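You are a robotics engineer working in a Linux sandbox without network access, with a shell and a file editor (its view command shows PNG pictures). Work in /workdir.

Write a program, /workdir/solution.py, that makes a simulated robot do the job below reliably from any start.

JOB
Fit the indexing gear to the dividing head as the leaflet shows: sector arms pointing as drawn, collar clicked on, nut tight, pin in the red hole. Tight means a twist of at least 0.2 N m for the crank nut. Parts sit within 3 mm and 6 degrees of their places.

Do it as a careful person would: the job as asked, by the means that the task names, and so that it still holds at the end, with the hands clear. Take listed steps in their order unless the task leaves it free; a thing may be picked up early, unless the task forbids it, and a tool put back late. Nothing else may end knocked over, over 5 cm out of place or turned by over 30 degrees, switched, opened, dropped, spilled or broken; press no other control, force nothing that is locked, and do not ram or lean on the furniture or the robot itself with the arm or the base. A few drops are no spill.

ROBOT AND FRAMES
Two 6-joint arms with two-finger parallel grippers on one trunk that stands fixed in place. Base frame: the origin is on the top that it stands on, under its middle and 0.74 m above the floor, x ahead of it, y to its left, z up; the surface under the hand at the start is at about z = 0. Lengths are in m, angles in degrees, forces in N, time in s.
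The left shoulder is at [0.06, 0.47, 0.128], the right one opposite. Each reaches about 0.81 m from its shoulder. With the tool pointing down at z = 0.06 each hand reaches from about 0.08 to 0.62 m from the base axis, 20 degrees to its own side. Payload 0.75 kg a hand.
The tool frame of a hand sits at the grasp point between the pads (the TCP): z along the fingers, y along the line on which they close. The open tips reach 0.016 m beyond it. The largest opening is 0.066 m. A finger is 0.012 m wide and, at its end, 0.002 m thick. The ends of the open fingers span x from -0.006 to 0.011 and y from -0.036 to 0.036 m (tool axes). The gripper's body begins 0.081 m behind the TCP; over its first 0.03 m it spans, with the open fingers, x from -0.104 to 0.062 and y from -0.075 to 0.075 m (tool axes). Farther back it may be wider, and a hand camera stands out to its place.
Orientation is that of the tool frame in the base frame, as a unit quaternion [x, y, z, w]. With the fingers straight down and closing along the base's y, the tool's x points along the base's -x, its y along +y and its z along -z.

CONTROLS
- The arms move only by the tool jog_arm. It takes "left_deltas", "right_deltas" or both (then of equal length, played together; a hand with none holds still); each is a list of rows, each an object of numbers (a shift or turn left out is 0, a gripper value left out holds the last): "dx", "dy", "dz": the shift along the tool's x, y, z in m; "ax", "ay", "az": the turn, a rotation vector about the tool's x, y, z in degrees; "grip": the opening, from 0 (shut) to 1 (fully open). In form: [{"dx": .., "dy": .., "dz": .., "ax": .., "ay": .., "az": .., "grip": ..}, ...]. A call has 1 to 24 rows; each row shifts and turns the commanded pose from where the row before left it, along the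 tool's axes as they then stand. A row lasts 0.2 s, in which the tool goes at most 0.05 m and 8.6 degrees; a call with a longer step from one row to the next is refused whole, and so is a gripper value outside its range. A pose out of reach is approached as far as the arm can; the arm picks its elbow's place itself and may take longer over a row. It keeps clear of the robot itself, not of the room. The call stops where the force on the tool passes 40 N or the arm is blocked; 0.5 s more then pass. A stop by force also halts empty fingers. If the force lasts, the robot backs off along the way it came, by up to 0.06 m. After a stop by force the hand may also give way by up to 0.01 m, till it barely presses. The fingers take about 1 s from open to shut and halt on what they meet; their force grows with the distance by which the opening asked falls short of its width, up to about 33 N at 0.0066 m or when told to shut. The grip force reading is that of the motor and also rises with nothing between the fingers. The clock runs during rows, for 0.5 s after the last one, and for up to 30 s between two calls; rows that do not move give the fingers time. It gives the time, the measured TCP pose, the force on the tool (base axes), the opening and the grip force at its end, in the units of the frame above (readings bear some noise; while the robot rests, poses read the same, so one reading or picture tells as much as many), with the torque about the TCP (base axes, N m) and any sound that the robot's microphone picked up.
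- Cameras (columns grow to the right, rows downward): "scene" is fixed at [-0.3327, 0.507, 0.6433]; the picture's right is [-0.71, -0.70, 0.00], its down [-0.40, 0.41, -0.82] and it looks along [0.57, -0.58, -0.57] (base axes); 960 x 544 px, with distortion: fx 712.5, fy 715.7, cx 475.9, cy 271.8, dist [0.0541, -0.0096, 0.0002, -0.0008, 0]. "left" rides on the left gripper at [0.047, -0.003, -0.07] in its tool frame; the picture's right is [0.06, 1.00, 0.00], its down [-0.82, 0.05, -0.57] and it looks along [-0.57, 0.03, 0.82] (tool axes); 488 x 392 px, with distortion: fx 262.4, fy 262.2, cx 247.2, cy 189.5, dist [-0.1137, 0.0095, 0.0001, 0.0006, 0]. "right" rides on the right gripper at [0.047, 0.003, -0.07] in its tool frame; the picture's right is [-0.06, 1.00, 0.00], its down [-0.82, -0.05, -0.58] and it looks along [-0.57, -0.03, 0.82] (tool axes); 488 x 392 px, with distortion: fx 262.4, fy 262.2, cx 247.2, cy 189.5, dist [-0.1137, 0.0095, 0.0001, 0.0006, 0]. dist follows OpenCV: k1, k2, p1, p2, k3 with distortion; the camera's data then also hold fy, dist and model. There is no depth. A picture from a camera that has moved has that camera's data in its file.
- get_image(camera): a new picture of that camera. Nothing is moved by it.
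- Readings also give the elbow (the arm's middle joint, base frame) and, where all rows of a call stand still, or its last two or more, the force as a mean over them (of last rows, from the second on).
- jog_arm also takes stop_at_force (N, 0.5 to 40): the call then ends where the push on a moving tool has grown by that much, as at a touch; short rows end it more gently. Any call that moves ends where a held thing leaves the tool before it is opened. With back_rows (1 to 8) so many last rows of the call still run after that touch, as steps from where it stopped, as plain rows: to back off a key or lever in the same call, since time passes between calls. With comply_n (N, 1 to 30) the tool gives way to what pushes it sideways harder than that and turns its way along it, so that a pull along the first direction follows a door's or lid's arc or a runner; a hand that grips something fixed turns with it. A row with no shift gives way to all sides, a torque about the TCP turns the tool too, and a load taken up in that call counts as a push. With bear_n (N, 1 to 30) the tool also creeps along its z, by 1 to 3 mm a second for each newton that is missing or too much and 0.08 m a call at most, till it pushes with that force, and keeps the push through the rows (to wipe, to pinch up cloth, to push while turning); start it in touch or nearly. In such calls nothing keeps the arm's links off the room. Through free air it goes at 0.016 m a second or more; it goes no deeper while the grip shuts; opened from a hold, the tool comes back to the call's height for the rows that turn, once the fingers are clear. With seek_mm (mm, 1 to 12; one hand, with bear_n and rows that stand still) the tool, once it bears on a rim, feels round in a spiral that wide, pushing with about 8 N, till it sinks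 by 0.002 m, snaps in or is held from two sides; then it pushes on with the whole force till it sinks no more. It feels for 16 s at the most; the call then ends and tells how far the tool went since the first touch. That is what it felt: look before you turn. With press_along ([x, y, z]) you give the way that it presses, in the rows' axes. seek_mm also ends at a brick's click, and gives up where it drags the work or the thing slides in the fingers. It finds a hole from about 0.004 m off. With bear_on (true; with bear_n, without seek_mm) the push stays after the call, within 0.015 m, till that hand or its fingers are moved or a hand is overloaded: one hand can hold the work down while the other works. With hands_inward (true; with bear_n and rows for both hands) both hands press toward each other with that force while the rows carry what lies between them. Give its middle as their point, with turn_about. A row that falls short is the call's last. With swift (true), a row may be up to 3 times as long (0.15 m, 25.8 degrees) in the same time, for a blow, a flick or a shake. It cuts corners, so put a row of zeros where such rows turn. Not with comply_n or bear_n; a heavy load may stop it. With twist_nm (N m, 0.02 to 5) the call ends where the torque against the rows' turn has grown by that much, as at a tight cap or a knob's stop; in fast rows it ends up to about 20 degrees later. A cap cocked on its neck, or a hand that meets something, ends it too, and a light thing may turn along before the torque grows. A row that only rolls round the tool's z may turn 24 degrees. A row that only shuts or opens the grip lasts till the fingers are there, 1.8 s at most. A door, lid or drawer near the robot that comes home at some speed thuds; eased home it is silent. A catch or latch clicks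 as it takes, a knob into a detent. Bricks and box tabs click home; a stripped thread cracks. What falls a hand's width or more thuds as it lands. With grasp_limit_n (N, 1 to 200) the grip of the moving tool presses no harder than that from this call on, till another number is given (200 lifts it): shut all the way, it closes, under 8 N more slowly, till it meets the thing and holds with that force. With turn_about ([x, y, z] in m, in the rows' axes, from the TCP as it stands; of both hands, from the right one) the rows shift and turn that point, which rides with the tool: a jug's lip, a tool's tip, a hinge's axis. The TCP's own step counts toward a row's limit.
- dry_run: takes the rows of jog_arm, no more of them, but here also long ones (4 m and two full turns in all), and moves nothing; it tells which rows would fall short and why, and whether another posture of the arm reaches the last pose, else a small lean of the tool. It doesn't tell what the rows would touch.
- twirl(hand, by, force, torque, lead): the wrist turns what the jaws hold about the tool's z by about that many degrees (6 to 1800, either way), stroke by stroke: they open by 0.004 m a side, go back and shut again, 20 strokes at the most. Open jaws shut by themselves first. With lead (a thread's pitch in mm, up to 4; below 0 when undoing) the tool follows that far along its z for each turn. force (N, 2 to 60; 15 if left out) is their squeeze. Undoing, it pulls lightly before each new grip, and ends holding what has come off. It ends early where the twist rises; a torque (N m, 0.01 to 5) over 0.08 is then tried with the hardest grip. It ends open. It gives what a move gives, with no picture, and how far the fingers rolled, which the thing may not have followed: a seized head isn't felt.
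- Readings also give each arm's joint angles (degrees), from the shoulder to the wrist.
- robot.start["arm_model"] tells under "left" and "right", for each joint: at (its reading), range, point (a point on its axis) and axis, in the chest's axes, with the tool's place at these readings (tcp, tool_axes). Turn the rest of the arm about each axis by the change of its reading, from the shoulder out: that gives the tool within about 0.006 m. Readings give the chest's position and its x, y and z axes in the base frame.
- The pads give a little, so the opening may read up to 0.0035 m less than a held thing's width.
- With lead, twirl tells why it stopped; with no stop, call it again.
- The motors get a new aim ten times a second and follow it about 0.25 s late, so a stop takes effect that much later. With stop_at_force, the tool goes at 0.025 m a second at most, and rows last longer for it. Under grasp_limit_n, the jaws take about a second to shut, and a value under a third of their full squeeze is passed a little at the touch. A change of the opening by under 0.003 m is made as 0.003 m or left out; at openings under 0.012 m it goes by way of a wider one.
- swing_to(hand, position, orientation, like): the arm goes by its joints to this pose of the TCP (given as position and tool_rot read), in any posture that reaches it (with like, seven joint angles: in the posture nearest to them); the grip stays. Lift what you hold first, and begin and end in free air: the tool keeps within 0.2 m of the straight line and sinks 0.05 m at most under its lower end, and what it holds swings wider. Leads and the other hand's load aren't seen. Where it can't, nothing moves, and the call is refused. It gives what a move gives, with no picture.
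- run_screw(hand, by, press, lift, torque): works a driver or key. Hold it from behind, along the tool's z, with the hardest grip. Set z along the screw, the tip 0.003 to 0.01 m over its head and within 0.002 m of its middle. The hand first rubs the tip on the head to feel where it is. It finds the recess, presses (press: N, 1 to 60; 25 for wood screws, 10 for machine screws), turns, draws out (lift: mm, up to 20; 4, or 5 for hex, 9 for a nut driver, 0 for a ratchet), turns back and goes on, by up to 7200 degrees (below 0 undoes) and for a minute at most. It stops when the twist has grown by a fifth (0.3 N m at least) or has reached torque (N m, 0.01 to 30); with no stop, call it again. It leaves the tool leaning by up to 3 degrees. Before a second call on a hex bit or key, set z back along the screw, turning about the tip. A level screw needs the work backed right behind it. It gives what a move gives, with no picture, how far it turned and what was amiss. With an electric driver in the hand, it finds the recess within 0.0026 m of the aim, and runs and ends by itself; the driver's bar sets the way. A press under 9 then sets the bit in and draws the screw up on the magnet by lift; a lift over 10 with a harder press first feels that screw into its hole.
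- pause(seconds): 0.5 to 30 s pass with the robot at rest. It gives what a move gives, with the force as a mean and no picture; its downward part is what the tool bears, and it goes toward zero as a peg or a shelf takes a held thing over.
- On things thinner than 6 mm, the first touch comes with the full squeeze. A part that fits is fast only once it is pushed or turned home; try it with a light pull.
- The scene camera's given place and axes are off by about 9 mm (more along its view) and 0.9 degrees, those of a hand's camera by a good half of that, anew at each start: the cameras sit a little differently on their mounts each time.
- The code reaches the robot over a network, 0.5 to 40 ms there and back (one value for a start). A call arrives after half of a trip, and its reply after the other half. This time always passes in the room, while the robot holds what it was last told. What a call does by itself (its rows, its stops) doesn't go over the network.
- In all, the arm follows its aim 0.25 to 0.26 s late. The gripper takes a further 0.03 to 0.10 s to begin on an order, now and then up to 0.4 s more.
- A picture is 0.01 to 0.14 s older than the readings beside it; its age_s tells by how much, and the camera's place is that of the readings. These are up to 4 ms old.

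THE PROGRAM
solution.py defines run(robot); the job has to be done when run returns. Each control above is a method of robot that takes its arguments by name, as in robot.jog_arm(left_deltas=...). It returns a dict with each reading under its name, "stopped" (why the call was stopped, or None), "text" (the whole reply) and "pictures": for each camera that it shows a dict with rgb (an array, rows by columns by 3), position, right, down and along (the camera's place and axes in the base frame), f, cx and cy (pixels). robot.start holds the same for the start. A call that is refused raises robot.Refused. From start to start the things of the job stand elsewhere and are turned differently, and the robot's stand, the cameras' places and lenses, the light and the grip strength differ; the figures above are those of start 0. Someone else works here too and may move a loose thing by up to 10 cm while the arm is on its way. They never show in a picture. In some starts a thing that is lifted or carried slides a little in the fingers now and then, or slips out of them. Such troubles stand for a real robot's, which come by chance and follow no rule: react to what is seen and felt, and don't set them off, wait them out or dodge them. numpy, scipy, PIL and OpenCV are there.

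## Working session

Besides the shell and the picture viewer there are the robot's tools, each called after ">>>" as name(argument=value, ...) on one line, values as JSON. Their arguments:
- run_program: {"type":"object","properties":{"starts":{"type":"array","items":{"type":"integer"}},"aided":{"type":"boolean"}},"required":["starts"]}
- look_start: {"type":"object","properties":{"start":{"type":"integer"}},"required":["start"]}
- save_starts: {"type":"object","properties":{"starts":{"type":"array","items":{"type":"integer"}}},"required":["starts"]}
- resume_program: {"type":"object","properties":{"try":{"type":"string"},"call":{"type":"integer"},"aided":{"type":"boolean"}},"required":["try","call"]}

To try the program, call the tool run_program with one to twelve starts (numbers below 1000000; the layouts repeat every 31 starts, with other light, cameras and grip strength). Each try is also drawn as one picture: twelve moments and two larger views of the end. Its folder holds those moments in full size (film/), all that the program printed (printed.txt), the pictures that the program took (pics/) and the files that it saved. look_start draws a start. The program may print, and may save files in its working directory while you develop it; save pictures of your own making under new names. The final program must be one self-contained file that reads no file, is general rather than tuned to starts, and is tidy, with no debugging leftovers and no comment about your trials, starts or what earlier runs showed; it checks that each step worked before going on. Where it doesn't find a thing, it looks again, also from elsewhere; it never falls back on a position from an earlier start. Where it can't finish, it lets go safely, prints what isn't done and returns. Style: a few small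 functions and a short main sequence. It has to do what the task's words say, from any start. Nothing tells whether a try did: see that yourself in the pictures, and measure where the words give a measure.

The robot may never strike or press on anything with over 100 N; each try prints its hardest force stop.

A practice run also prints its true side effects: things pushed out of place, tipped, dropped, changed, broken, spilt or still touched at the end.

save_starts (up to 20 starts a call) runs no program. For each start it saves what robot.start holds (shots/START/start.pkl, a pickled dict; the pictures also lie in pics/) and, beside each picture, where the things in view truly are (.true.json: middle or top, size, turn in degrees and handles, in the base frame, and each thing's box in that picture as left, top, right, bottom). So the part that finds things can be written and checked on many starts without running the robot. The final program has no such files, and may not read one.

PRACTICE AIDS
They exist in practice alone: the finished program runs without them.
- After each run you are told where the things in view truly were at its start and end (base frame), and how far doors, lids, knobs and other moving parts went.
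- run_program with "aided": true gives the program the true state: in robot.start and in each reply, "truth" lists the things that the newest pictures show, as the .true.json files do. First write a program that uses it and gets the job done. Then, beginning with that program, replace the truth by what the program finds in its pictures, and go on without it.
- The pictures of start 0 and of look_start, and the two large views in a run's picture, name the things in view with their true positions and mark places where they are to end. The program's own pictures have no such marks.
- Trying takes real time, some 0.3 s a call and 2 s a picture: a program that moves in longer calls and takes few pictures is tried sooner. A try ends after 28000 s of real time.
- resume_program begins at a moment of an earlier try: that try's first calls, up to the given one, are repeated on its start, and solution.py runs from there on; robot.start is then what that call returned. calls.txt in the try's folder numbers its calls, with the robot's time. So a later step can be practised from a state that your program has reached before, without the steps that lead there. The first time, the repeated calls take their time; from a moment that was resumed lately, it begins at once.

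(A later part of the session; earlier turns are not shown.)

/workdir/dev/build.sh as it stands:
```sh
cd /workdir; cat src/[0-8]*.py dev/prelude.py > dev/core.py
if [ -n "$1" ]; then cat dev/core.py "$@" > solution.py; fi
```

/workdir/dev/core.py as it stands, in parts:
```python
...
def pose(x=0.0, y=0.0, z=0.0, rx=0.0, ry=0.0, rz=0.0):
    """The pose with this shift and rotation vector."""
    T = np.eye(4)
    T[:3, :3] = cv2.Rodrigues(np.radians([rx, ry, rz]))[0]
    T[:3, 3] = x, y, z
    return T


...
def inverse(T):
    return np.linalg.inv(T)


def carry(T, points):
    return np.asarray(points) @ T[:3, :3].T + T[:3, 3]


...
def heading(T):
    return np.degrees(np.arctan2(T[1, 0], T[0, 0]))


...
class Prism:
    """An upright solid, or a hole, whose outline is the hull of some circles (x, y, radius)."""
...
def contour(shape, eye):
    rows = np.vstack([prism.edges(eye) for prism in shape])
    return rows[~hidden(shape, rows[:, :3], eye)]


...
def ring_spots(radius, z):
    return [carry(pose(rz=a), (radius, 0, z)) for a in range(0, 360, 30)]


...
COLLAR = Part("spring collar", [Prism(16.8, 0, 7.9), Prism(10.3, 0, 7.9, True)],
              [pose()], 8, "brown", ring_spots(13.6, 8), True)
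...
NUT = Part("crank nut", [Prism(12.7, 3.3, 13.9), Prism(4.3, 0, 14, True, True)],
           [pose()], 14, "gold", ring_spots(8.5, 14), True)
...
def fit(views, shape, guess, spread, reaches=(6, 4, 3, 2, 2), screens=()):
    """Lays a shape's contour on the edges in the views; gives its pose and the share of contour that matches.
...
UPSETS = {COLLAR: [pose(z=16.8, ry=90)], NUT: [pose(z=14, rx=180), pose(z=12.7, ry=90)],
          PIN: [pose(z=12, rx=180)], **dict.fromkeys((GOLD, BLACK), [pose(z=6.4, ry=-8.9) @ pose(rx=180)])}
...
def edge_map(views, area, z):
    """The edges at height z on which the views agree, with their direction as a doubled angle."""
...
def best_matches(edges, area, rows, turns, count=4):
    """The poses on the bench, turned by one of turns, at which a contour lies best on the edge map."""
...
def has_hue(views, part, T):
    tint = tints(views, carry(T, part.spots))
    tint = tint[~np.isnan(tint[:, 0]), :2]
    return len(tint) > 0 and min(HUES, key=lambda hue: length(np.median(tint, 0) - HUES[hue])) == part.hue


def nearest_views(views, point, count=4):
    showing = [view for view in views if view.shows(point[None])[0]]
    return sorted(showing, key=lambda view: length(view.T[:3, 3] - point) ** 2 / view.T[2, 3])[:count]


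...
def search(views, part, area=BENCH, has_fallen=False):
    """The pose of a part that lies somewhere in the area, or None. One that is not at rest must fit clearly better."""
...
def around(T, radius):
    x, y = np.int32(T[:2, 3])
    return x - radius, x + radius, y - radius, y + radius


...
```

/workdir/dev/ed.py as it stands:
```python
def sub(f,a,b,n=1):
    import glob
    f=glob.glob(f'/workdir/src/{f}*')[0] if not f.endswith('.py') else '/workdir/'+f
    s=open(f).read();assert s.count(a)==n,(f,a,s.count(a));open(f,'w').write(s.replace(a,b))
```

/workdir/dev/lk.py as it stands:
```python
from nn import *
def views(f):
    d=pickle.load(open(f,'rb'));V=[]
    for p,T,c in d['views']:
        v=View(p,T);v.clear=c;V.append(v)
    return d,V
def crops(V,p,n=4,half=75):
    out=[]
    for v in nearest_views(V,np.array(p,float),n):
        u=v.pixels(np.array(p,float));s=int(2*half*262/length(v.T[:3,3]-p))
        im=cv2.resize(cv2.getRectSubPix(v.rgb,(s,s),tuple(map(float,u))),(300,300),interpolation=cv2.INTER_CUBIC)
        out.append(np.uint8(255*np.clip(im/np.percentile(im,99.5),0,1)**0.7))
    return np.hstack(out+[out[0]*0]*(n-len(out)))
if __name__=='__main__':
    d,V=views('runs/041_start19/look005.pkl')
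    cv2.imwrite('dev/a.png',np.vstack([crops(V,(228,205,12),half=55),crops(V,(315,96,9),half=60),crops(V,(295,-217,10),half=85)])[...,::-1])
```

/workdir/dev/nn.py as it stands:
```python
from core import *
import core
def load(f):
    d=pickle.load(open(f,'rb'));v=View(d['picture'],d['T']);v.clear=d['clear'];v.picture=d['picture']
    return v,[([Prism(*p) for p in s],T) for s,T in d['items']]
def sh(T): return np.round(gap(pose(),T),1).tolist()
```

View /workdir/dev/a.png

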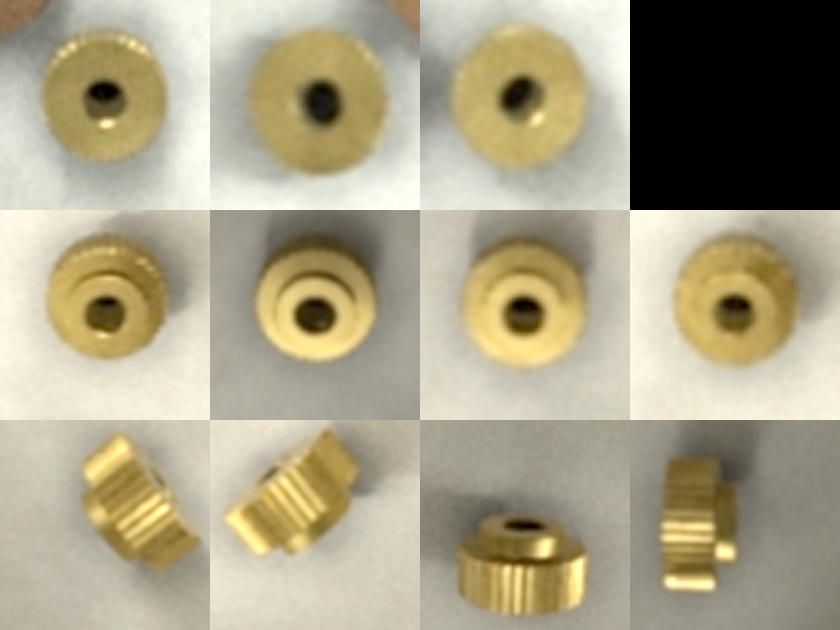

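```bash
cd /workdir && sed -n 44,64p runs/045_start4/printed.txt | grep -v -E "close|rise|head" | cut -c1-130; cat > /tmp/t2.py <<'E'
from lk import *
S=[]
for f,flip in [('045_start4/look054',0),('045_start8/look048',0),('045_start8/look055',0),('045_start8/look062',0)]:
    d,V=views(f'runs/{f}.pkl');S.append((nearest_views(V,d['place'][:3,3]),d['place']))
def sc(R,h,r,top=13.9):
    shape=[Prism(R,h,top),Prism(r,0,h),Prism(4.3,0,14,True,True)]
    return np.round([fit(V,shape,T,(3,3,.3,2,2,4),(4,3,2))[1] for V,T in S],2).tolist()
for p in [(12.7,3.3,8),(12.7,4,8),(12.5,4,8),(12.3,4,8),(12.5,4,7.5),(12.5,4,8.5),(12.5,4.5,8)]: print(p,sc(*p))
E
./py /tmp/t2.py
```

```text
  lay down [166.6 152.9  16.7] 83 47 [-56.7  34.9  92.8 -22.9  94.1 -11.2]
  found spring collar [27] None [([0.158, 0.152, 0.017], 66.0, 90, [-0.003, 0.037])]
the spring collar was not found
  found spring collar [28] None [([0.158, 0.152, 0.017], 66.0, 90, [-0.003, 0.037])]
the spring collar was not found
  found spring collar [29] None [([0.158, 0.152, 0.017], 66.0, 90, [-0.003, 0.037])]
the spring collar was not found
  found spring collar [30] None [([0.158, 0.152, 0.017], 66.0, 90, [-0.003, 0.037])]
the spring collar was not found
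  found spring collar [31] None [([0.158, 0.152, 0.017], 66.0, 90, [-0.003, 0.037])]
the spring collar was not found
  found spring collar [32, 33] ([164.0, 152.0, 17.0], 66, 90) [([0.158, 0.152, 0.017], 66.0, 90, [-0.003, 0.037])]
  found spring collar [34, 35] ([157.0, 156.0, 17.0], -23, 90) [([0.158, 0.152, 0.017], 66.0, 90, [-0.003, 0.037])]
STATE spring collar [([0.158, 0.152, 0.017], 66.0, 90, [-0.003, 0.037])] 90
take spring collar left False [-95.9   6.2 137.8  66.9  43.7  58.5] 40 12.2
(12.7, 3.3, 8) [0.94, 0.75, 0.63, 0.76]
(12.7, 4, 8) [0.95, 0.78, 0.76, 0.79]
(12.5, 4, 8) [0.92, 0.78, 0.75, 0.94]
(12.3, 4, 8) [0.95, 0.78, 0.7, 0.9]
(12.5, 4, 7.5) [0.92, 0.83, 0.72, 0.94]
(12.5, 4, 8.5) [0.92, 0.78, 0.74, 0.94]
(12.5, 4.5, 8) [0.94, 0.79, 0.72, 0.95]
```

```bash
cd /workdir && cat > /tmp/e.py <<'E'
from ed import sub
sub('25','[Prism(12.7, 3.3, 13.9), Prism(4.3','[Prism(12.5, 4.1, 13.9), Prism(7.5, 0, 4.1), Prism(4.3')
sub('25','ring_spots(8.5, 14)','ring_spots(8.5, 11)')
sub('25','ring_spots(13.6, 8)','ring_spots(13.6, 5)')
E
./py /tmp/e.py; sh dev/build.sh; cat > /tmp/t2.py <<'E'
from lk import *
core.DEBUG=2;ims=[]
for f in ['045_start4/look027','045_start4/look034','045_start8/look027']:
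    d,V=views(f'runs/{f}.pkl');p=np.array(d['true'][0][0])*1000;print(f,len(V),p,d['true'][0][1])
    rest=UPSETS[COLLAR][0];area=around(pose(*p),70)
    rows = contour(COLLAR.shape, carry(inverse(rest), (0, 0, 1e4)));rows = np.c_[carry(rest, rows[:, :3]), rows[:, 3:] @ rest[:3, :3].T]
    print(np.median(rows[:,2]),[(np.round(T[:2,3]).tolist(),round(heading(T)),round(float(s),2),has_hue(nearest_views(V,p),COLLAR,T@rest)) for T,s in best_matches(edge_map(V,area,np.median(rows[:,2])),area,rows,range(0,360,4))])
    T=search(V,COLLAR,area,True)
    ims.append(crops(V,p,half=30))
cv2.imwrite('dev/a.png',cv2.resize(np.vstack(ims),None,fx=.6,fy=.6)[...,::-1])
for f in ['045_start4/look044','045_start4/look049','045_start8/look048','045_start8/look055','045_start8/look041']:
    d,V=views(f'runs/{f}.pkl');T=search(V,NUT,around(d['place'],70),True)
E
./py /tmp/t2.py | sed 's/, /,/g'
```

```text
045_start4/look027 24 [158. 152.  17.] 66.0
20.395213483309654 [([155.0,157.0],-28,0.36,True),([168.0,149.0],152,0.33,True),([150.0,144.0],-12,0.19,True),([171.0,162.0],176,0.17,False)]
  search spring collar [([157,155,17,-141,90],0.85,0.36),([157,155,17,-114,90],0.85,0.28),([157,155,17,-114,90],0.84,0.26),([164,152,17,67,90],0.86,0.23)]
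045_start4/look034 28 [158. 152.  17.] 66.0
20.395213483309654 [([157.0,155.0],-24,0.5,True),([160.0,142.0],160,0.25,True),([173.0,150.0],160,0.22,False),([152.0,168.0],-32,0.17,False)]
  search spring collar [([157,156,17,-23,90],0.77,0.5),([157,156,17,62,89],0.82,0.4),([164,153,17,-111,91],0.75,0.43),([157,156,17,63,89],0.82,0.36)]
045_start8/look027 8 [ 147. -151.   17.] -82.0
20.395213483309654 [([149.0,-152.0],8,0.66,True),([147.0,-139.0],8,0.38,True),([165.0,-148.0],-172,0.3,False),([158.0,-165.0],-176,0.26,True)]
  search spring collar [([148,-152,17,10,90],0.77,0.66),([148,-152,15,97,90],0.76,0.56),([156,-151,15,-80,91],0.77,0.54),([148,-152,15,87,89],0.79,0.47)]
  search crank nut [([22,190,0,-1,0],0.92,0.83),([22,191,-1,-14,2],0.93,0.73),([22,190,-1,-4,2],0.93,0.64),([22,190,-1,-11,3],0.94,0.42)]
  search crank nut [([22,190,0,-1,0],0.94,0.83),([22,191,-2,-1,2],0.95,0.73),([22,191,-2,0,3],0.95,0.61),([22,191,-2,-1,3],0.95,0.44)]
  search crank nut [([317,211,-3,-4,12],0.93,0.67),([318,210,-1,0,0],0.74,0.77),([319,210,14,1,180],0.82,0.64),([317,211,-3,4,12],0.94,0.43)]
  search crank nut [([410,391,14,-72,89],0.73,0.38),([410,391,13,-166,90],0.7,0.37),([410,391,14,127,89],0.74,0.27),([411,391,14,-74,89],0.75,0.22)]
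  search crank nut [([278,188,13,-157,89],0.88,0.44),([278,188,13,-85,90],0.88,0.41),([278,188,13,-153,89],0.87,0.31),([278,188,13,-154,90],0.91,0.25)]
```

View /workdir/dev/a.png

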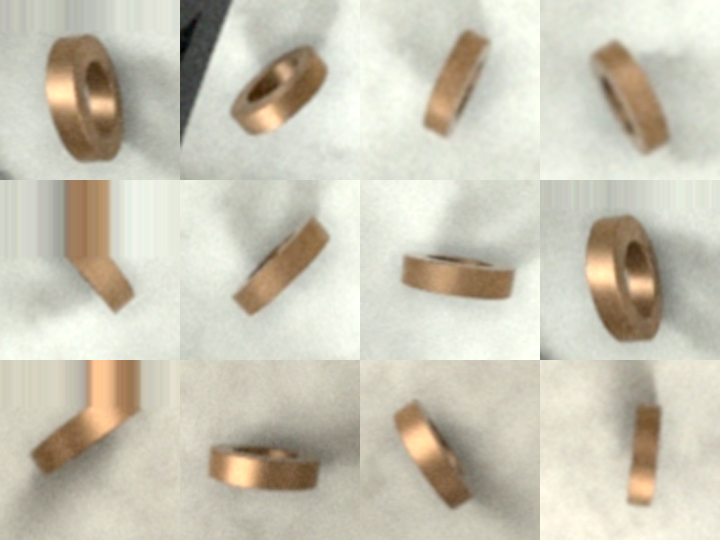

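```bash
cd /workdir && wc -l src/*.py && cat src/10_base.py src/20_shape.py src/25_parts.py
```

```text
   72 src/10_base.py
   62 src/20_shape.py
   49 src/25_parts.py
   88 src/30_view.py
  158 src/35_find.py
  171 src/40_model.py
  125 src/50_arm.py
   35 src/55_room.py
  115 src/60_bench.py
  238 src/70_take.py
  311 src/75_fit.py
   27 src/90_main.py
 1451 total
"""Fits the indexing gear to the dividing head.

The arms first calibrate themselves on the bench's texture. Each part is then found by its outline, taken,
measured in the fingers and threaded onto the spindle, and its seat is checked in a picture.
Lengths are in mm and angles in degrees; poses are 4 x 4 matrices.
"""
from collections import Counter
from itertools import combinations, product

import cv2
import numpy as np
from scipy.optimize import least_squares
from scipy.spatial.transform import Rotation

DEBUG = True


class Trouble(Exception):
    """A step did not work."""


# ---------------------------------------------------------------- poses

def pose(x=0.0, y=0.0, z=0.0, rx=0.0, ry=0.0, rz=0.0):
    """The pose with this shift and rotation vector."""
    T = np.eye(4)
    T[:3, :3] = cv2.Rodrigues(np.radians([rx, ry, rz]))[0]
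    T[:3, 3] = x, y, z
    return T


def down(x=0.0, y=0.0, z=0.0, turn=0.0, tilt=0.0):
    """The pose of fingers that point down, their camera facing the way of turn and the hand leaning that way."""
    return pose(x, y, z, rz=turn) @ pose(ry=180 + tilt)


def inverse(T):
    return np.linalg.inv(T)


def carry(T, points):
    return np.asarray(points) @ T[:3, :3].T + T[:3, 3]


def nudged(T, x=0.0, y=0.0, z=0.0, rx=0.0, ry=0.0, rz=0.0):
    """T shifted, and turned about its own origin, along the outer frame's axes."""
    N = pose(0, 0, 0, rx, ry, rz) @ T
    N[:3, 3] = T[:3, 3] + (x, y, z)
    return N


def gap(A, B):
    """The nudge that takes A to B."""
    return np.r_[B[:3, 3] - A[:3, 3], Rotation.from_matrix(B[:3, :3] @ A[:3, :3].T).as_rotvec(degrees=True)]


def heading(T):
    return np.degrees(np.arctan2(T[1, 0], T[0, 0]))


def lean(T):
    return np.degrees(np.arccos(np.clip(T[2, 2], -1, 1)))


def wrap(angle):
    return (angle + 180) % 360 - 180


def length(v):
    return np.linalg.norm(v, axis=-1)


# ---------------------------------------------------------------- shapes

class Prism:
    """An upright solid, or a hole, whose outline is the hull of some circles (x, y, radius)."""

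    def __init__(self, circles, foot, top, hole=False, rim_only=False):
        self.foot, self.top, self.hole, self.rim_only = foot, top, hole, rim_only
        self.circles = circles = np.array([(0, 0, circles)] if np.isscalar(circles) else circles, float)
        turn = np.radians(np.arange(0.5, 361))
        out = np.c_[np.cos(turn), np.sin(turn)]
        support = out @ circles[:, :2].T + circles[:, 2]
        outermost = circles[support.argmax(1)]
        hull = outermost[:, :2] + outermost[:, 2:] * out
        along = np.r_[0, np.cumsum(length(np.diff(hull, axis=0)))]
        stops = np.linspace(0, along[-1], int(np.clip(along[-1] / 1.5, 8, 150)), endpoint=False)
        self.points = np.c_[np.interp(stops, along, hull[:, 0]), np.interp(stops, along, hull[:, 1])]
        self.normals = out[np.searchsorted(along, stops)] * (-1 if hole else 1)
        self.faces, self.support = out[:-1:15], support.max(1)[:-1:15]

    def moved(self, T):
        circles = np.c_[carry(T, self.circles * (1, 1, 0))[:, :2], self.circles[:, 2]]
        return Prism(circles, self.foot + T[2, 3], self.top + T[2, 3], self.hole, self.rim_only)

    def outside(self, points):
        """Roughly how far points lie outside; below zero inside."""
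        sideways = (points[..., :2] @ self.faces.T - self.support).max(-1)
        return np.maximum(sideways, np.maximum(self.foot - points[..., 2], points[..., 2] - self.top))

    def edges(self, eye):
        """Points on the contour as seen from eye, and the contour's direction at each."""
        facing = (((eye[:2] - self.points) * self.normals).sum(1) > 0) & (not self.rim_only)
        ways = np.c_[-self.normals[:, 1], self.normals[:, 0], np.zeros(len(facing))]
        rows = []
        for z, shown in ((self.top, facing != (eye[2] > self.top)), (self.foot, facing != (eye[2] < self.foot))):
            rows.append(np.c_[self.points, np.full(len(facing), z), ways][shown])
        for x, y in self.points[(facing != np.roll(facing, 1)) & (not self.hole)]:
            rows += [[(x, y, z, 0, 0, 1)] for z in np.arange(self.foot + 1.5, self.top - 1.4, 1.2)]
        return np.vstack(rows)


def hidden(shape, points, eye, margin=-0.3):
    """Which points, given in the shape's frame, the shape hides from eye."""
    way = (eye - points) / length(eye - points)[:, None]
    steps = points[:, None] + way[:, None] * np.r_[1:12, 12:90:2.5][:, None]
    blocked = np.zeros(steps.shape[:2], bool)
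    for prism in shape:
        if not prism.hole:
            blocked |= prism.outside(steps) < margin
        elif not prism.rim_only:
            blocked &= prism.outside(steps) > -margin
    return blocked.any(1)


def contour(shape, eye):
    rows = np.vstack([prism.edges(eye) for prism in shape])
    return rows[~hidden(shape, rows[:, :3], eye)]


def box(x0, x1, y0, y1, r):
    return [(x, y, r) for x in (x0 + r, x1 - r) for y in (y0 + r, y1 - r)]


def hole_circle(count, radius, size):
    turn = np.arange(count) * 2 * np.pi / count
    return [Prism([(radius * np.cos(a), radius * np.sin(a), size)], 0, 4.8, True, True) for a in turn]


class Part:
    """A shape, the poses in which it may rest, the height of its face, and points on it of a known hue."""

    def __init__(self, name, shape, rests, face, hue, spots, is_round=False):
        self.name, self.shape, self.rests, self.face = name, shape, rests, face
        self.hue, self.spots, self.is_round = hue, np.array(spots, float), is_round


def ring_spots(radius, z):
    return [carry(pose(rz=a), (radius, 0, z)) for a in range(0, 360, 30)]


# All frames have z along the spindle; x points to the red hole, or along the arm or the crank.
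SECTOR = [Prism(18.9, 0, 3.5), Prism([(18, 0, 5), (42.6, 0, 2.8)], 0, 3.5), Prism([(27.7, 0, 3.1)], 3.5, 10.3),
          Prism(12.15, 0, 3.5, True)]
POINTER = [(x, 0, 3.5) for x in (21, 33, 36, 39, 42)]
HEAD = Part("dividing head",
            [Prism(box(-46, 46, -38, 38, 14.5), 0, 49.6, rim_only=True), Prism(30, 50, 56.5), Prism(11.8, 56.5, 68.5),
             Prism(10, 70, 77.5), Prism(box(-5.7, 5.7, -4.1, 4.1, 2.5), 78, 85.5), Prism(4, 85.5, 94),
             Prism([(-22.5, 0, 2.3)], 56.5, 60.5)],
            [pose()], 56.5, "green", ring_spots(35, 50))
HEAD_BULK = [Prism(box(-67, 67, -40, 40, 6), 0, 14), Prism(box(-19, 19, 0, 47, 2), 0, 48),
             Prism(box(-12, 12, 0, 68, 2), 15, 42)]
LEAFLET = [Prism(box(0, 335, -228, 228, 1), -120, 3)]
PLATE = Part("index plate",
             [Prism(46.7, 0, 4.8), Prism(12.1, 0, 4.8, True)] + hole_circle(1, -22.5, 2.3) + hole_circle(24, 40, 1.45)
             + hole_circle(21, 34.5, 1.45) + hole_circle(18, 29, 1.45),
             [pose(z=24), pose()], 4.8, "grey", ring_spots(17, 4.8))
GOLD = Part("gold sector arm", SECTOR, [pose(z=16), pose()], 3.5, "gold", POINTER)
BLACK = Part("black sector arm", SECTOR, [pose(z=16), pose()], 3.5, "grey", POINTER)
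COLLAR = Part("spring collar", [Prism(16.8, 0, 7.9), Prism(10.3, 0, 7.9, True)],
              [pose()], 8, "brown", ring_spots(13.6, 5), True)
CRANK = Part("index crank",
             [Prism([(0, 0, 12.9), (40, 0, 8.8)], 0, 7.8), Prism(box(-5.8, 5.8, -4.4, 4.4, 2), 0, 7.8, True, True),
              Prism([(40, 0, 3.8)], 0, 7.8, True, True)],
             [pose()], 8, "grey", [(x, y, 8) for x in (12, 20, 28) for y in (-5, 5)])
NUT = Part("crank nut", [Prism(12.5, 4.1, 13.9), Prism(7.5, 0, 4.1), Prism(4.3, 0, 14, True, True)],
           [pose()], 14, "gold", ring_spots(8.5, 11), True)
PIN = Part("index pin", [Prism(7.5, -12, 12), Prism(3.4, -33, -12), Prism(1.4, -41, -33)],
           [pose(z=7.5, ry=90)], 0, "red", [(0, 0, z) for z in range(-6, 7, 3)], True)
BLOCK = Part("pin block", [Prism(box(-25, 25, -25, 25, 1), 0, 30)], [pose()], 30, "grey", ring_spots(18, 30))
PARTS = PLATE, GOLD, BLACK, COLLAR, CRANK, NUT, PIN
```

```bash
cd /workdir && cat src/30_view.py src/35_find.py
```

```text
# ---------------------------------------------------------------- pictures

class View:
    """A picture with its camera's pose; clear marks the pixels that no finger covers."""

    def __init__(self, picture, T):
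        self.rgb, self.T = picture["rgb"], T
        self.K = np.array([[picture["f"], 0, picture["cx"]], [0, picture["fy"], picture["cy"]], [0, 0, 1]])
        self.dist = np.array(picture["dist"], float)
        self.clear = np.ones(self.rgb.shape[:2], np.uint8)
        grey = self.rgb[..., 1]
        self.white = np.median(self.rgb[grey >= np.percentile(grey, 70)], 0) + 1
        mix = np.float32([[0.33, 0.34, 0.33], [1.5, -1.5, 0], [0.6, 0.6, -1.2]])
        self.tones = cv2.GaussianBlur(np.sqrt(np.float32(self.rgb) + 8) @ mix.T, (0, 0), 0.7)

    def pixels(self, points):
        p = carry(inverse(self.T), points)
        x, y = np.moveaxis(np.clip(p[..., :2] / np.maximum(p[..., 2:], 1e-3), -1.4, 1.4), -1, 0)
        k1, k2, p1, p2, _ = self.dist
        r = x * x + y * y
        k = 1 + k1 * r + k2 * r * r + 2 * p1 * y + 2 * p2 * x
        return np.stack([x * k + p2 * r, y * k + p1 * r], -1) * self.K.diagonal()[:2] + self.K[:2, 2]

    def rays(self, pixels):
        flat = cv2.undistortPointsIter(np.float64(pixels)[:, None], self.K, self.dist, None, None, (1, 20, 0))
        return np.c_[flat[:, 0], np.ones(len(flat))]

    def shows(self, points, screens=()):
        """Which points are in the picture, and not behind one of the screens, each a shape and its pose."""
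        shown = sample(self.clear, self.pixels(points)[None])[0] > 0
        for shape, T in screens:
            shown &= ~hidden(shape, carry(inverse(T), points), carry(inverse(T), self.T[:3, 3]), 0.7)
        return shown


def sample(image, pixels):
    return cv2.remap(image, np.float32(pixels), None, cv2.INTER_LINEAR)


def nearest_edges(view, T, rows, reach):
    """Across each contour point, the likeliest edge: its pixel, its normal, how far off and how strong it is."""
    at = view.pixels(carry(T, rows[:, :3]))
    way = view.pixels(carry(T, rows[:, :3] + 0.1 * rows[:, 3:])) - at
    way /= length(way)[:, None] + 1e-9
    normal = way[:, ::-1] * (1, -1)
    offsets = np.arange(-reach - 1, reach + 1.1, 0.5)
    line = at[:, None] + normal[:, None] * offsets[:, None]
    tones = sum(sample(view.tones, line + k * way[:, None]) for k in (-1, 0, 1)) / 3
    slope = length(tones[:, 2:] - tones[:, :-2])
    before, here, after = slope[:, :-2], slope[:, 1:-1], slope[:, 2:]
    peaks = here * (here >= before) * (here > after)
    best = np.arange(len(at)), (np.sqrt(peaks) * np.exp(-0.7 * (offsets[2:-2] / reach) ** 2)).argmax(1)
    bend = np.maximum(2 * here - before - after, 1e-6)
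    off = offsets[2:-2][best[1]] + np.clip(0.25 * (after - before) / bend, -0.25, 0.25)[best]
    return at + normal * off[:, None], normal, off, peaks[best]


def visible_contour(view, shape, T, screens):
    rows = contour(shape, carry(inverse(T), view.T[:3, 3]))
    return rows[view.shows(carry(T, rows[:, :3]), screens)]


def fit(views, shape, guess, spread, reaches=(6, 4, 3, 2, 2), screens=()):
    """Lays a shape's contour on the edges in the views; gives its pose and the share of contour that matches.

    spread is how far each of the six nudges may be expected to go.
    """
    nudge, share = np.zeros(6), 0.0
    seen = [(view, rows) for view in views if len(rows := visible_contour(view, shape, guess, screens)) > 15]
    for reach in reaches if seen else ():
        T = nudged(guess, *nudge)
        slopes, offs, strengths = [], [], []
        for view, rows in seen:
            edge, normal, off, strength = nearest_edges(view, T, rows, reach)
            moved = [view.pixels(carry(nudged(guess, *(nudge + step)), rows[:, :3])) for step in np.eye(6) * 0.01]
            slopes.append((((moved - edge) * normal).sum(-1) + off).T / 0.01)
            offs.append(off)
            strengths.append(strength)
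        J, off, strength = np.vstack(slopes), np.concatenate(offs), np.concatenate(strengths)
        prior, step = 1 / np.square(spread), np.zeros(6)
        for scale in (reach, reach / 2, reach / 4, reach / 4):
            weight = np.minimum(strength / 0.5, 1) ** 2 / (1 + ((off - J @ step) / scale) ** 2)
            step = np.linalg.solve(J.T * weight @ J + np.diag(prior), J.T * weight @ off - prior * nudge)
        nudge += step
        share = np.mean((np.abs(off - J @ step) < 1) & (strength > 0.22))
    return nudged(guess, *nudge), share


# ---------------------------------------------------------------- finding things

BENCH = (-130, 510, -480, 480)
HUES = {"grey": (-0.03, -0.08), "gold": (0.06, 0.33), "brown": (0.25, 0.26), "red": (0.55, -0.05),
        "green": (-0.19, 0.27)}
# The points that tell how a part is turned, the mix of tints in which they stand out, and by how much at least.
MARKS = {PLATE: ([(40, y, 4.8) for y in range(-3, 4)], (1, 0, 0), 0.04), GOLD: (POINTER, (1, 1, 0), 0.2),
         BLACK: (POINTER, (0, -1, -1), 0.27)}
DOWEL_HOLE = ([(-22.5, y, 4.8) for y in (-1.5, 0, 1.5)], (0, 0, -1), 0.03)
# How a fallen part may lie if not upright, and at what heights.
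UPSETS = {COLLAR: [pose(z=16.8, ry=90)], NUT: [pose(z=14, rx=180), pose(z=12.7, ry=90)],
          PIN: [pose(z=12, rx=180)], **dict.fromkeys((GOLD, BLACK), [pose(z=6.4, ry=-8.9) @ pose(rx=180)])}
HEIGHTS = (0, 8, 16, 26, 38, 50, 61, 72, 86)
TIPPED = [(0, 0), *(carry(pose(rz=a), (tilt, 0, 0))[:2] for tilt in (15, 35) for a in range(0, 360, 60))]


def top_view(view, area, z):
    """For a 1 mm grid over the area at height z: the pixel of each point, and how well the view shows it."""
    y, x = np.meshgrid(np.arange(area[2], area[3]), np.arange(area[0], area[1]))
    grid = np.dstack([x, y, np.full(x.shape, z)])
    pixels, distance = view.pixels(grid), length(grid - view.T[:3, 3])
    steep = (view.T[2, 3] - z) / distance
    return pixels, np.float32(sample(view.clear, pixels) * (steep > 0.5) * (200 * steep / distance) ** 2)


def edge_map(views, area, z):
    """The edges at height z on which the views agree, with their direction as a doubled angle."""
    total, weights = 0, 0.02
    for view in views:
        pixels, weight = top_view(view, area, z)
        tones = cv2.GaussianBlur(sample(view.tones, pixels), (0, 0), 0.7)
        slope = np.gradient(tones, axis=0) + 1j * np.gradient(tones, axis=1)
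        total = total + weight * (slope ** 2).sum(2) / ((np.abs(slope) ** 2).sum(2) + 0.12)
        weights = weights + weight
    return total / weights


def best_matches(edges, area, rows, turns, count=4):
    """The poses on the bench, turned by one of turns, at which a contour lies best on the edge map."""
    spectrum, best, best_turn = np.fft.fft2(edges), np.zeros(edges.shape), np.zeros(edges.shape)
    for turn in turns:
        points, ways = carry(pose(rz=turn), rows[:, :3]), carry(pose(rz=turn), rows[:, 3:])
        pattern = np.zeros_like(edges)
        pattern[tuple(np.int32(np.round(points[:, :2])).T)] = -(ways[:, 0] + 1j * ways[:, 1]) ** 2
        score = np.fft.ifft2(spectrum * np.fft.fft2(pattern).conj()).real / np.abs(pattern).sum()
        best_turn[score > best] = turn
        best = np.maximum(best, score)
    for _ in range(count):
        i, j = np.unravel_index(best.argmax(), best.shape)
        yield pose(area[0] + i, area[2] + j, rz=best_turn[i, j]), best[i, j]
        best[max(i - 12, 0):i + 13, max(j - 12, 0):j + 13] = 0


def find_leaflet(views):
    """The pose of the leaflet's face, from the line on which it stands."""
    area = (230, *BENCH[1:])
    foot = np.array([(0, y, 0, 0, 1, 0) for y in range(-210, 210)])
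    return next(best_matches(edge_map(views, area, 0), area, foot, np.arange(-20, 20, 0.25)))[0] @ pose(ry=-54)


def without_drawings(views, leaflet):
    """The views with the leaflet blanked out, so that what is drawn on it is not taken for a part."""
    for view in views:
        T = inverse(leaflet) @ view.T
        rays = view.rays(np.argwhere(view.clear)[:, ::-1]) @ T[:3, :3].T
        hits = T[:2, 3] - rays[:, :2] * T[2, 3] / np.minimum(rays[:, 2:], -1e-6)
        view.clear[view.clear > 0] = (np.abs(hits - (175, 0)) > (155, 205)).any(1)
    return views


def tints(views, points, screens=()):
    """How red, yellow and light each point is against the bench; nan where no view shows it."""
    found = [np.full((len(points), 3), np.nan)]
    for view in views:
        root = np.sqrt((sample(view.rgb, view.pixels(points)[None])[0] + 3.0) / view.white)
        light = root.mean(1, keepdims=True)
        found.append(np.where(view.shows(points, screens)[:, None], np.c_[-np.diff(root) / light, light], np.nan))
    return np.ma.median(np.ma.masked_invalid(found), 0).filled(np.nan)


def has_hue(views, part, T):
    tint = tints(views, carry(T, part.spots))
    tint = tint[~np.isnan(tint[:, 0]), :2]
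    return len(tint) > 0 and min(HUES, key=lambda hue: length(np.median(tint, 0) - HUES[hue])) == part.hue


def nearest_views(views, point, count=4):
    showing = [view for view in views if view.shows(point[None])[0]]
    return sorted(showing, key=lambda view: length(view.T[:3, 3] - point) ** 2 / view.T[2, 3])[:count]


def enough(part):
    """The share of its contour by which a part is known; the pin's bright shaft hardly shows against the bench."""
    return 0.38 if part is PIN else 0.55


def turned_to_mark(views, mark, T, screens=()):
    """Yields a part's pose, turned so that its mark lies where the views show it, if they do."""
    spots, mix, least = mark
    turned = [T @ pose(rz=a) for a in np.arange(0, 360, 1.5)]
    tint = np.ma.masked_invalid([tints(views, np.array([carry(T, p) for T in turned]), screens) @ mix for p in spots])
    contrast = (tint - np.ma.median(tint)).filled(0).mean(0)
    if contrast.max() > least:
        yield turned[contrast.argmax()]


def turned_to_nose(views, T):
    """The head's pose, turned half round if need be, so that its y points to the dark spindle nose."""
    def brightness(T):
        nose = carry(T, (0, 60, 30))
        return np.mean([sample(view.rgb, view.pixels([[nose]])) / view.white for view in nearest_views(views, nose, 8)])

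    return min((T, T @ pose(rz=180)), key=brightness)


def likely_poses(views, part, area, rest):
    """Poses, resting in this way, at which the views show a part's outline and hue, each with a score."""
    shape = part.shape[:2] if part is PLATE else part.shape[1:2] if part is HEAD else part.shape
    rows = contour(shape, carry(inverse(rest), (0, 0, 1e4)))
    rows = np.c_[carry(rest, rows[:, :3]), rows[:, 3:] @ rest[:3, :3].T]
    turns = [0] if (part.is_round or part in (HEAD, PLATE)) and abs(rest[2, 2]) > 0.5 else range(0, 360, 4)
    for T, score in best_matches(edge_map(views, area, np.median(rows[:, 2])), area, rows, turns):
        near = nearest_views(views, (T @ rest)[:3, 3])
        guesses = [T @ pose(rz=a) for a in range(0, 180, 15)] if part is HEAD else [T @ rest]
        if part is PLATE:
            guesses = [*turned_to_mark(near, MARKS[part], T @ rest), *turned_to_mark(near, DOWEL_HOLE, T @ rest)][:1]
        yield from ((guess, score) for guess in guesses if has_hue(near, part, guess))


def best(matches):
    return max(matches, key=lambda match: sum(match[1:]))


def fit_tipped(views, part, guess):
    """The best fit of a part that may be tipped any way from the guess."""
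    spread = (4, 4, 4, 12, 12, 8)
    T, _ = best(fit(views, part.shape, nudged(guess, 0, 0, 0, *tip), spread, (10, 7, 5, 3)) for tip in TIPPED)
    return fit(views, part.shape, T, spread, (4, 3, 2, 2))


def search(views, part, area=BENCH, has_fallen=False):
    """The pose of a part that lies somewhere in the area, or None. One that is not at rest must fit clearly better."""
    flat = part.rests + (UPSETS.get(part, []) if has_fallen else [])
    seeds = [seed for rest in flat for seed in likely_poses(views, part, area, rest)]
    found = [(*fit(nearest_views(views, T[:3, 3]), part.shape, T, (3, 3, 0.3, 0.1, 0.1, 4), (4, 3, 2)), score)
             for T, score in seeds]
    if has_fallen:
        raised = [pose(z=z) @ rest for z in HEIGHTS[1:] for rest in flat[len(part.rests) - 1:]]
        seeds += [seed for rest in raised for seed in likely_poses(views, part, area, rest)]
    for T, score in sorted(seeds, key=lambda seed: -seed[1])[:0 if part is HEAD else 6 if has_fallen else 1]:
        found.append((*fit_tipped(nearest_views(views, T[:3, 3]), part, T), score - 0.1))
    if DEBUG > 1: print("  search", part.name, [(np.round([*T[:3, 3], heading(T), lean(T)]).astype(int).tolist(), round(float(s), 2), round(float(c), 2)) for T, s, c in sorted(found, key=lambda f: -f[1] - f[2])[:4]])
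    T, share, score = best(found + [(None, 0, 0)])
    if share < 0.55 or score < 0.1:
        return None
    return T @ pose(rz=np.degrees(np.arctan2(-T[2, 1], -T[2, 0]))) if part is PIN else T
```

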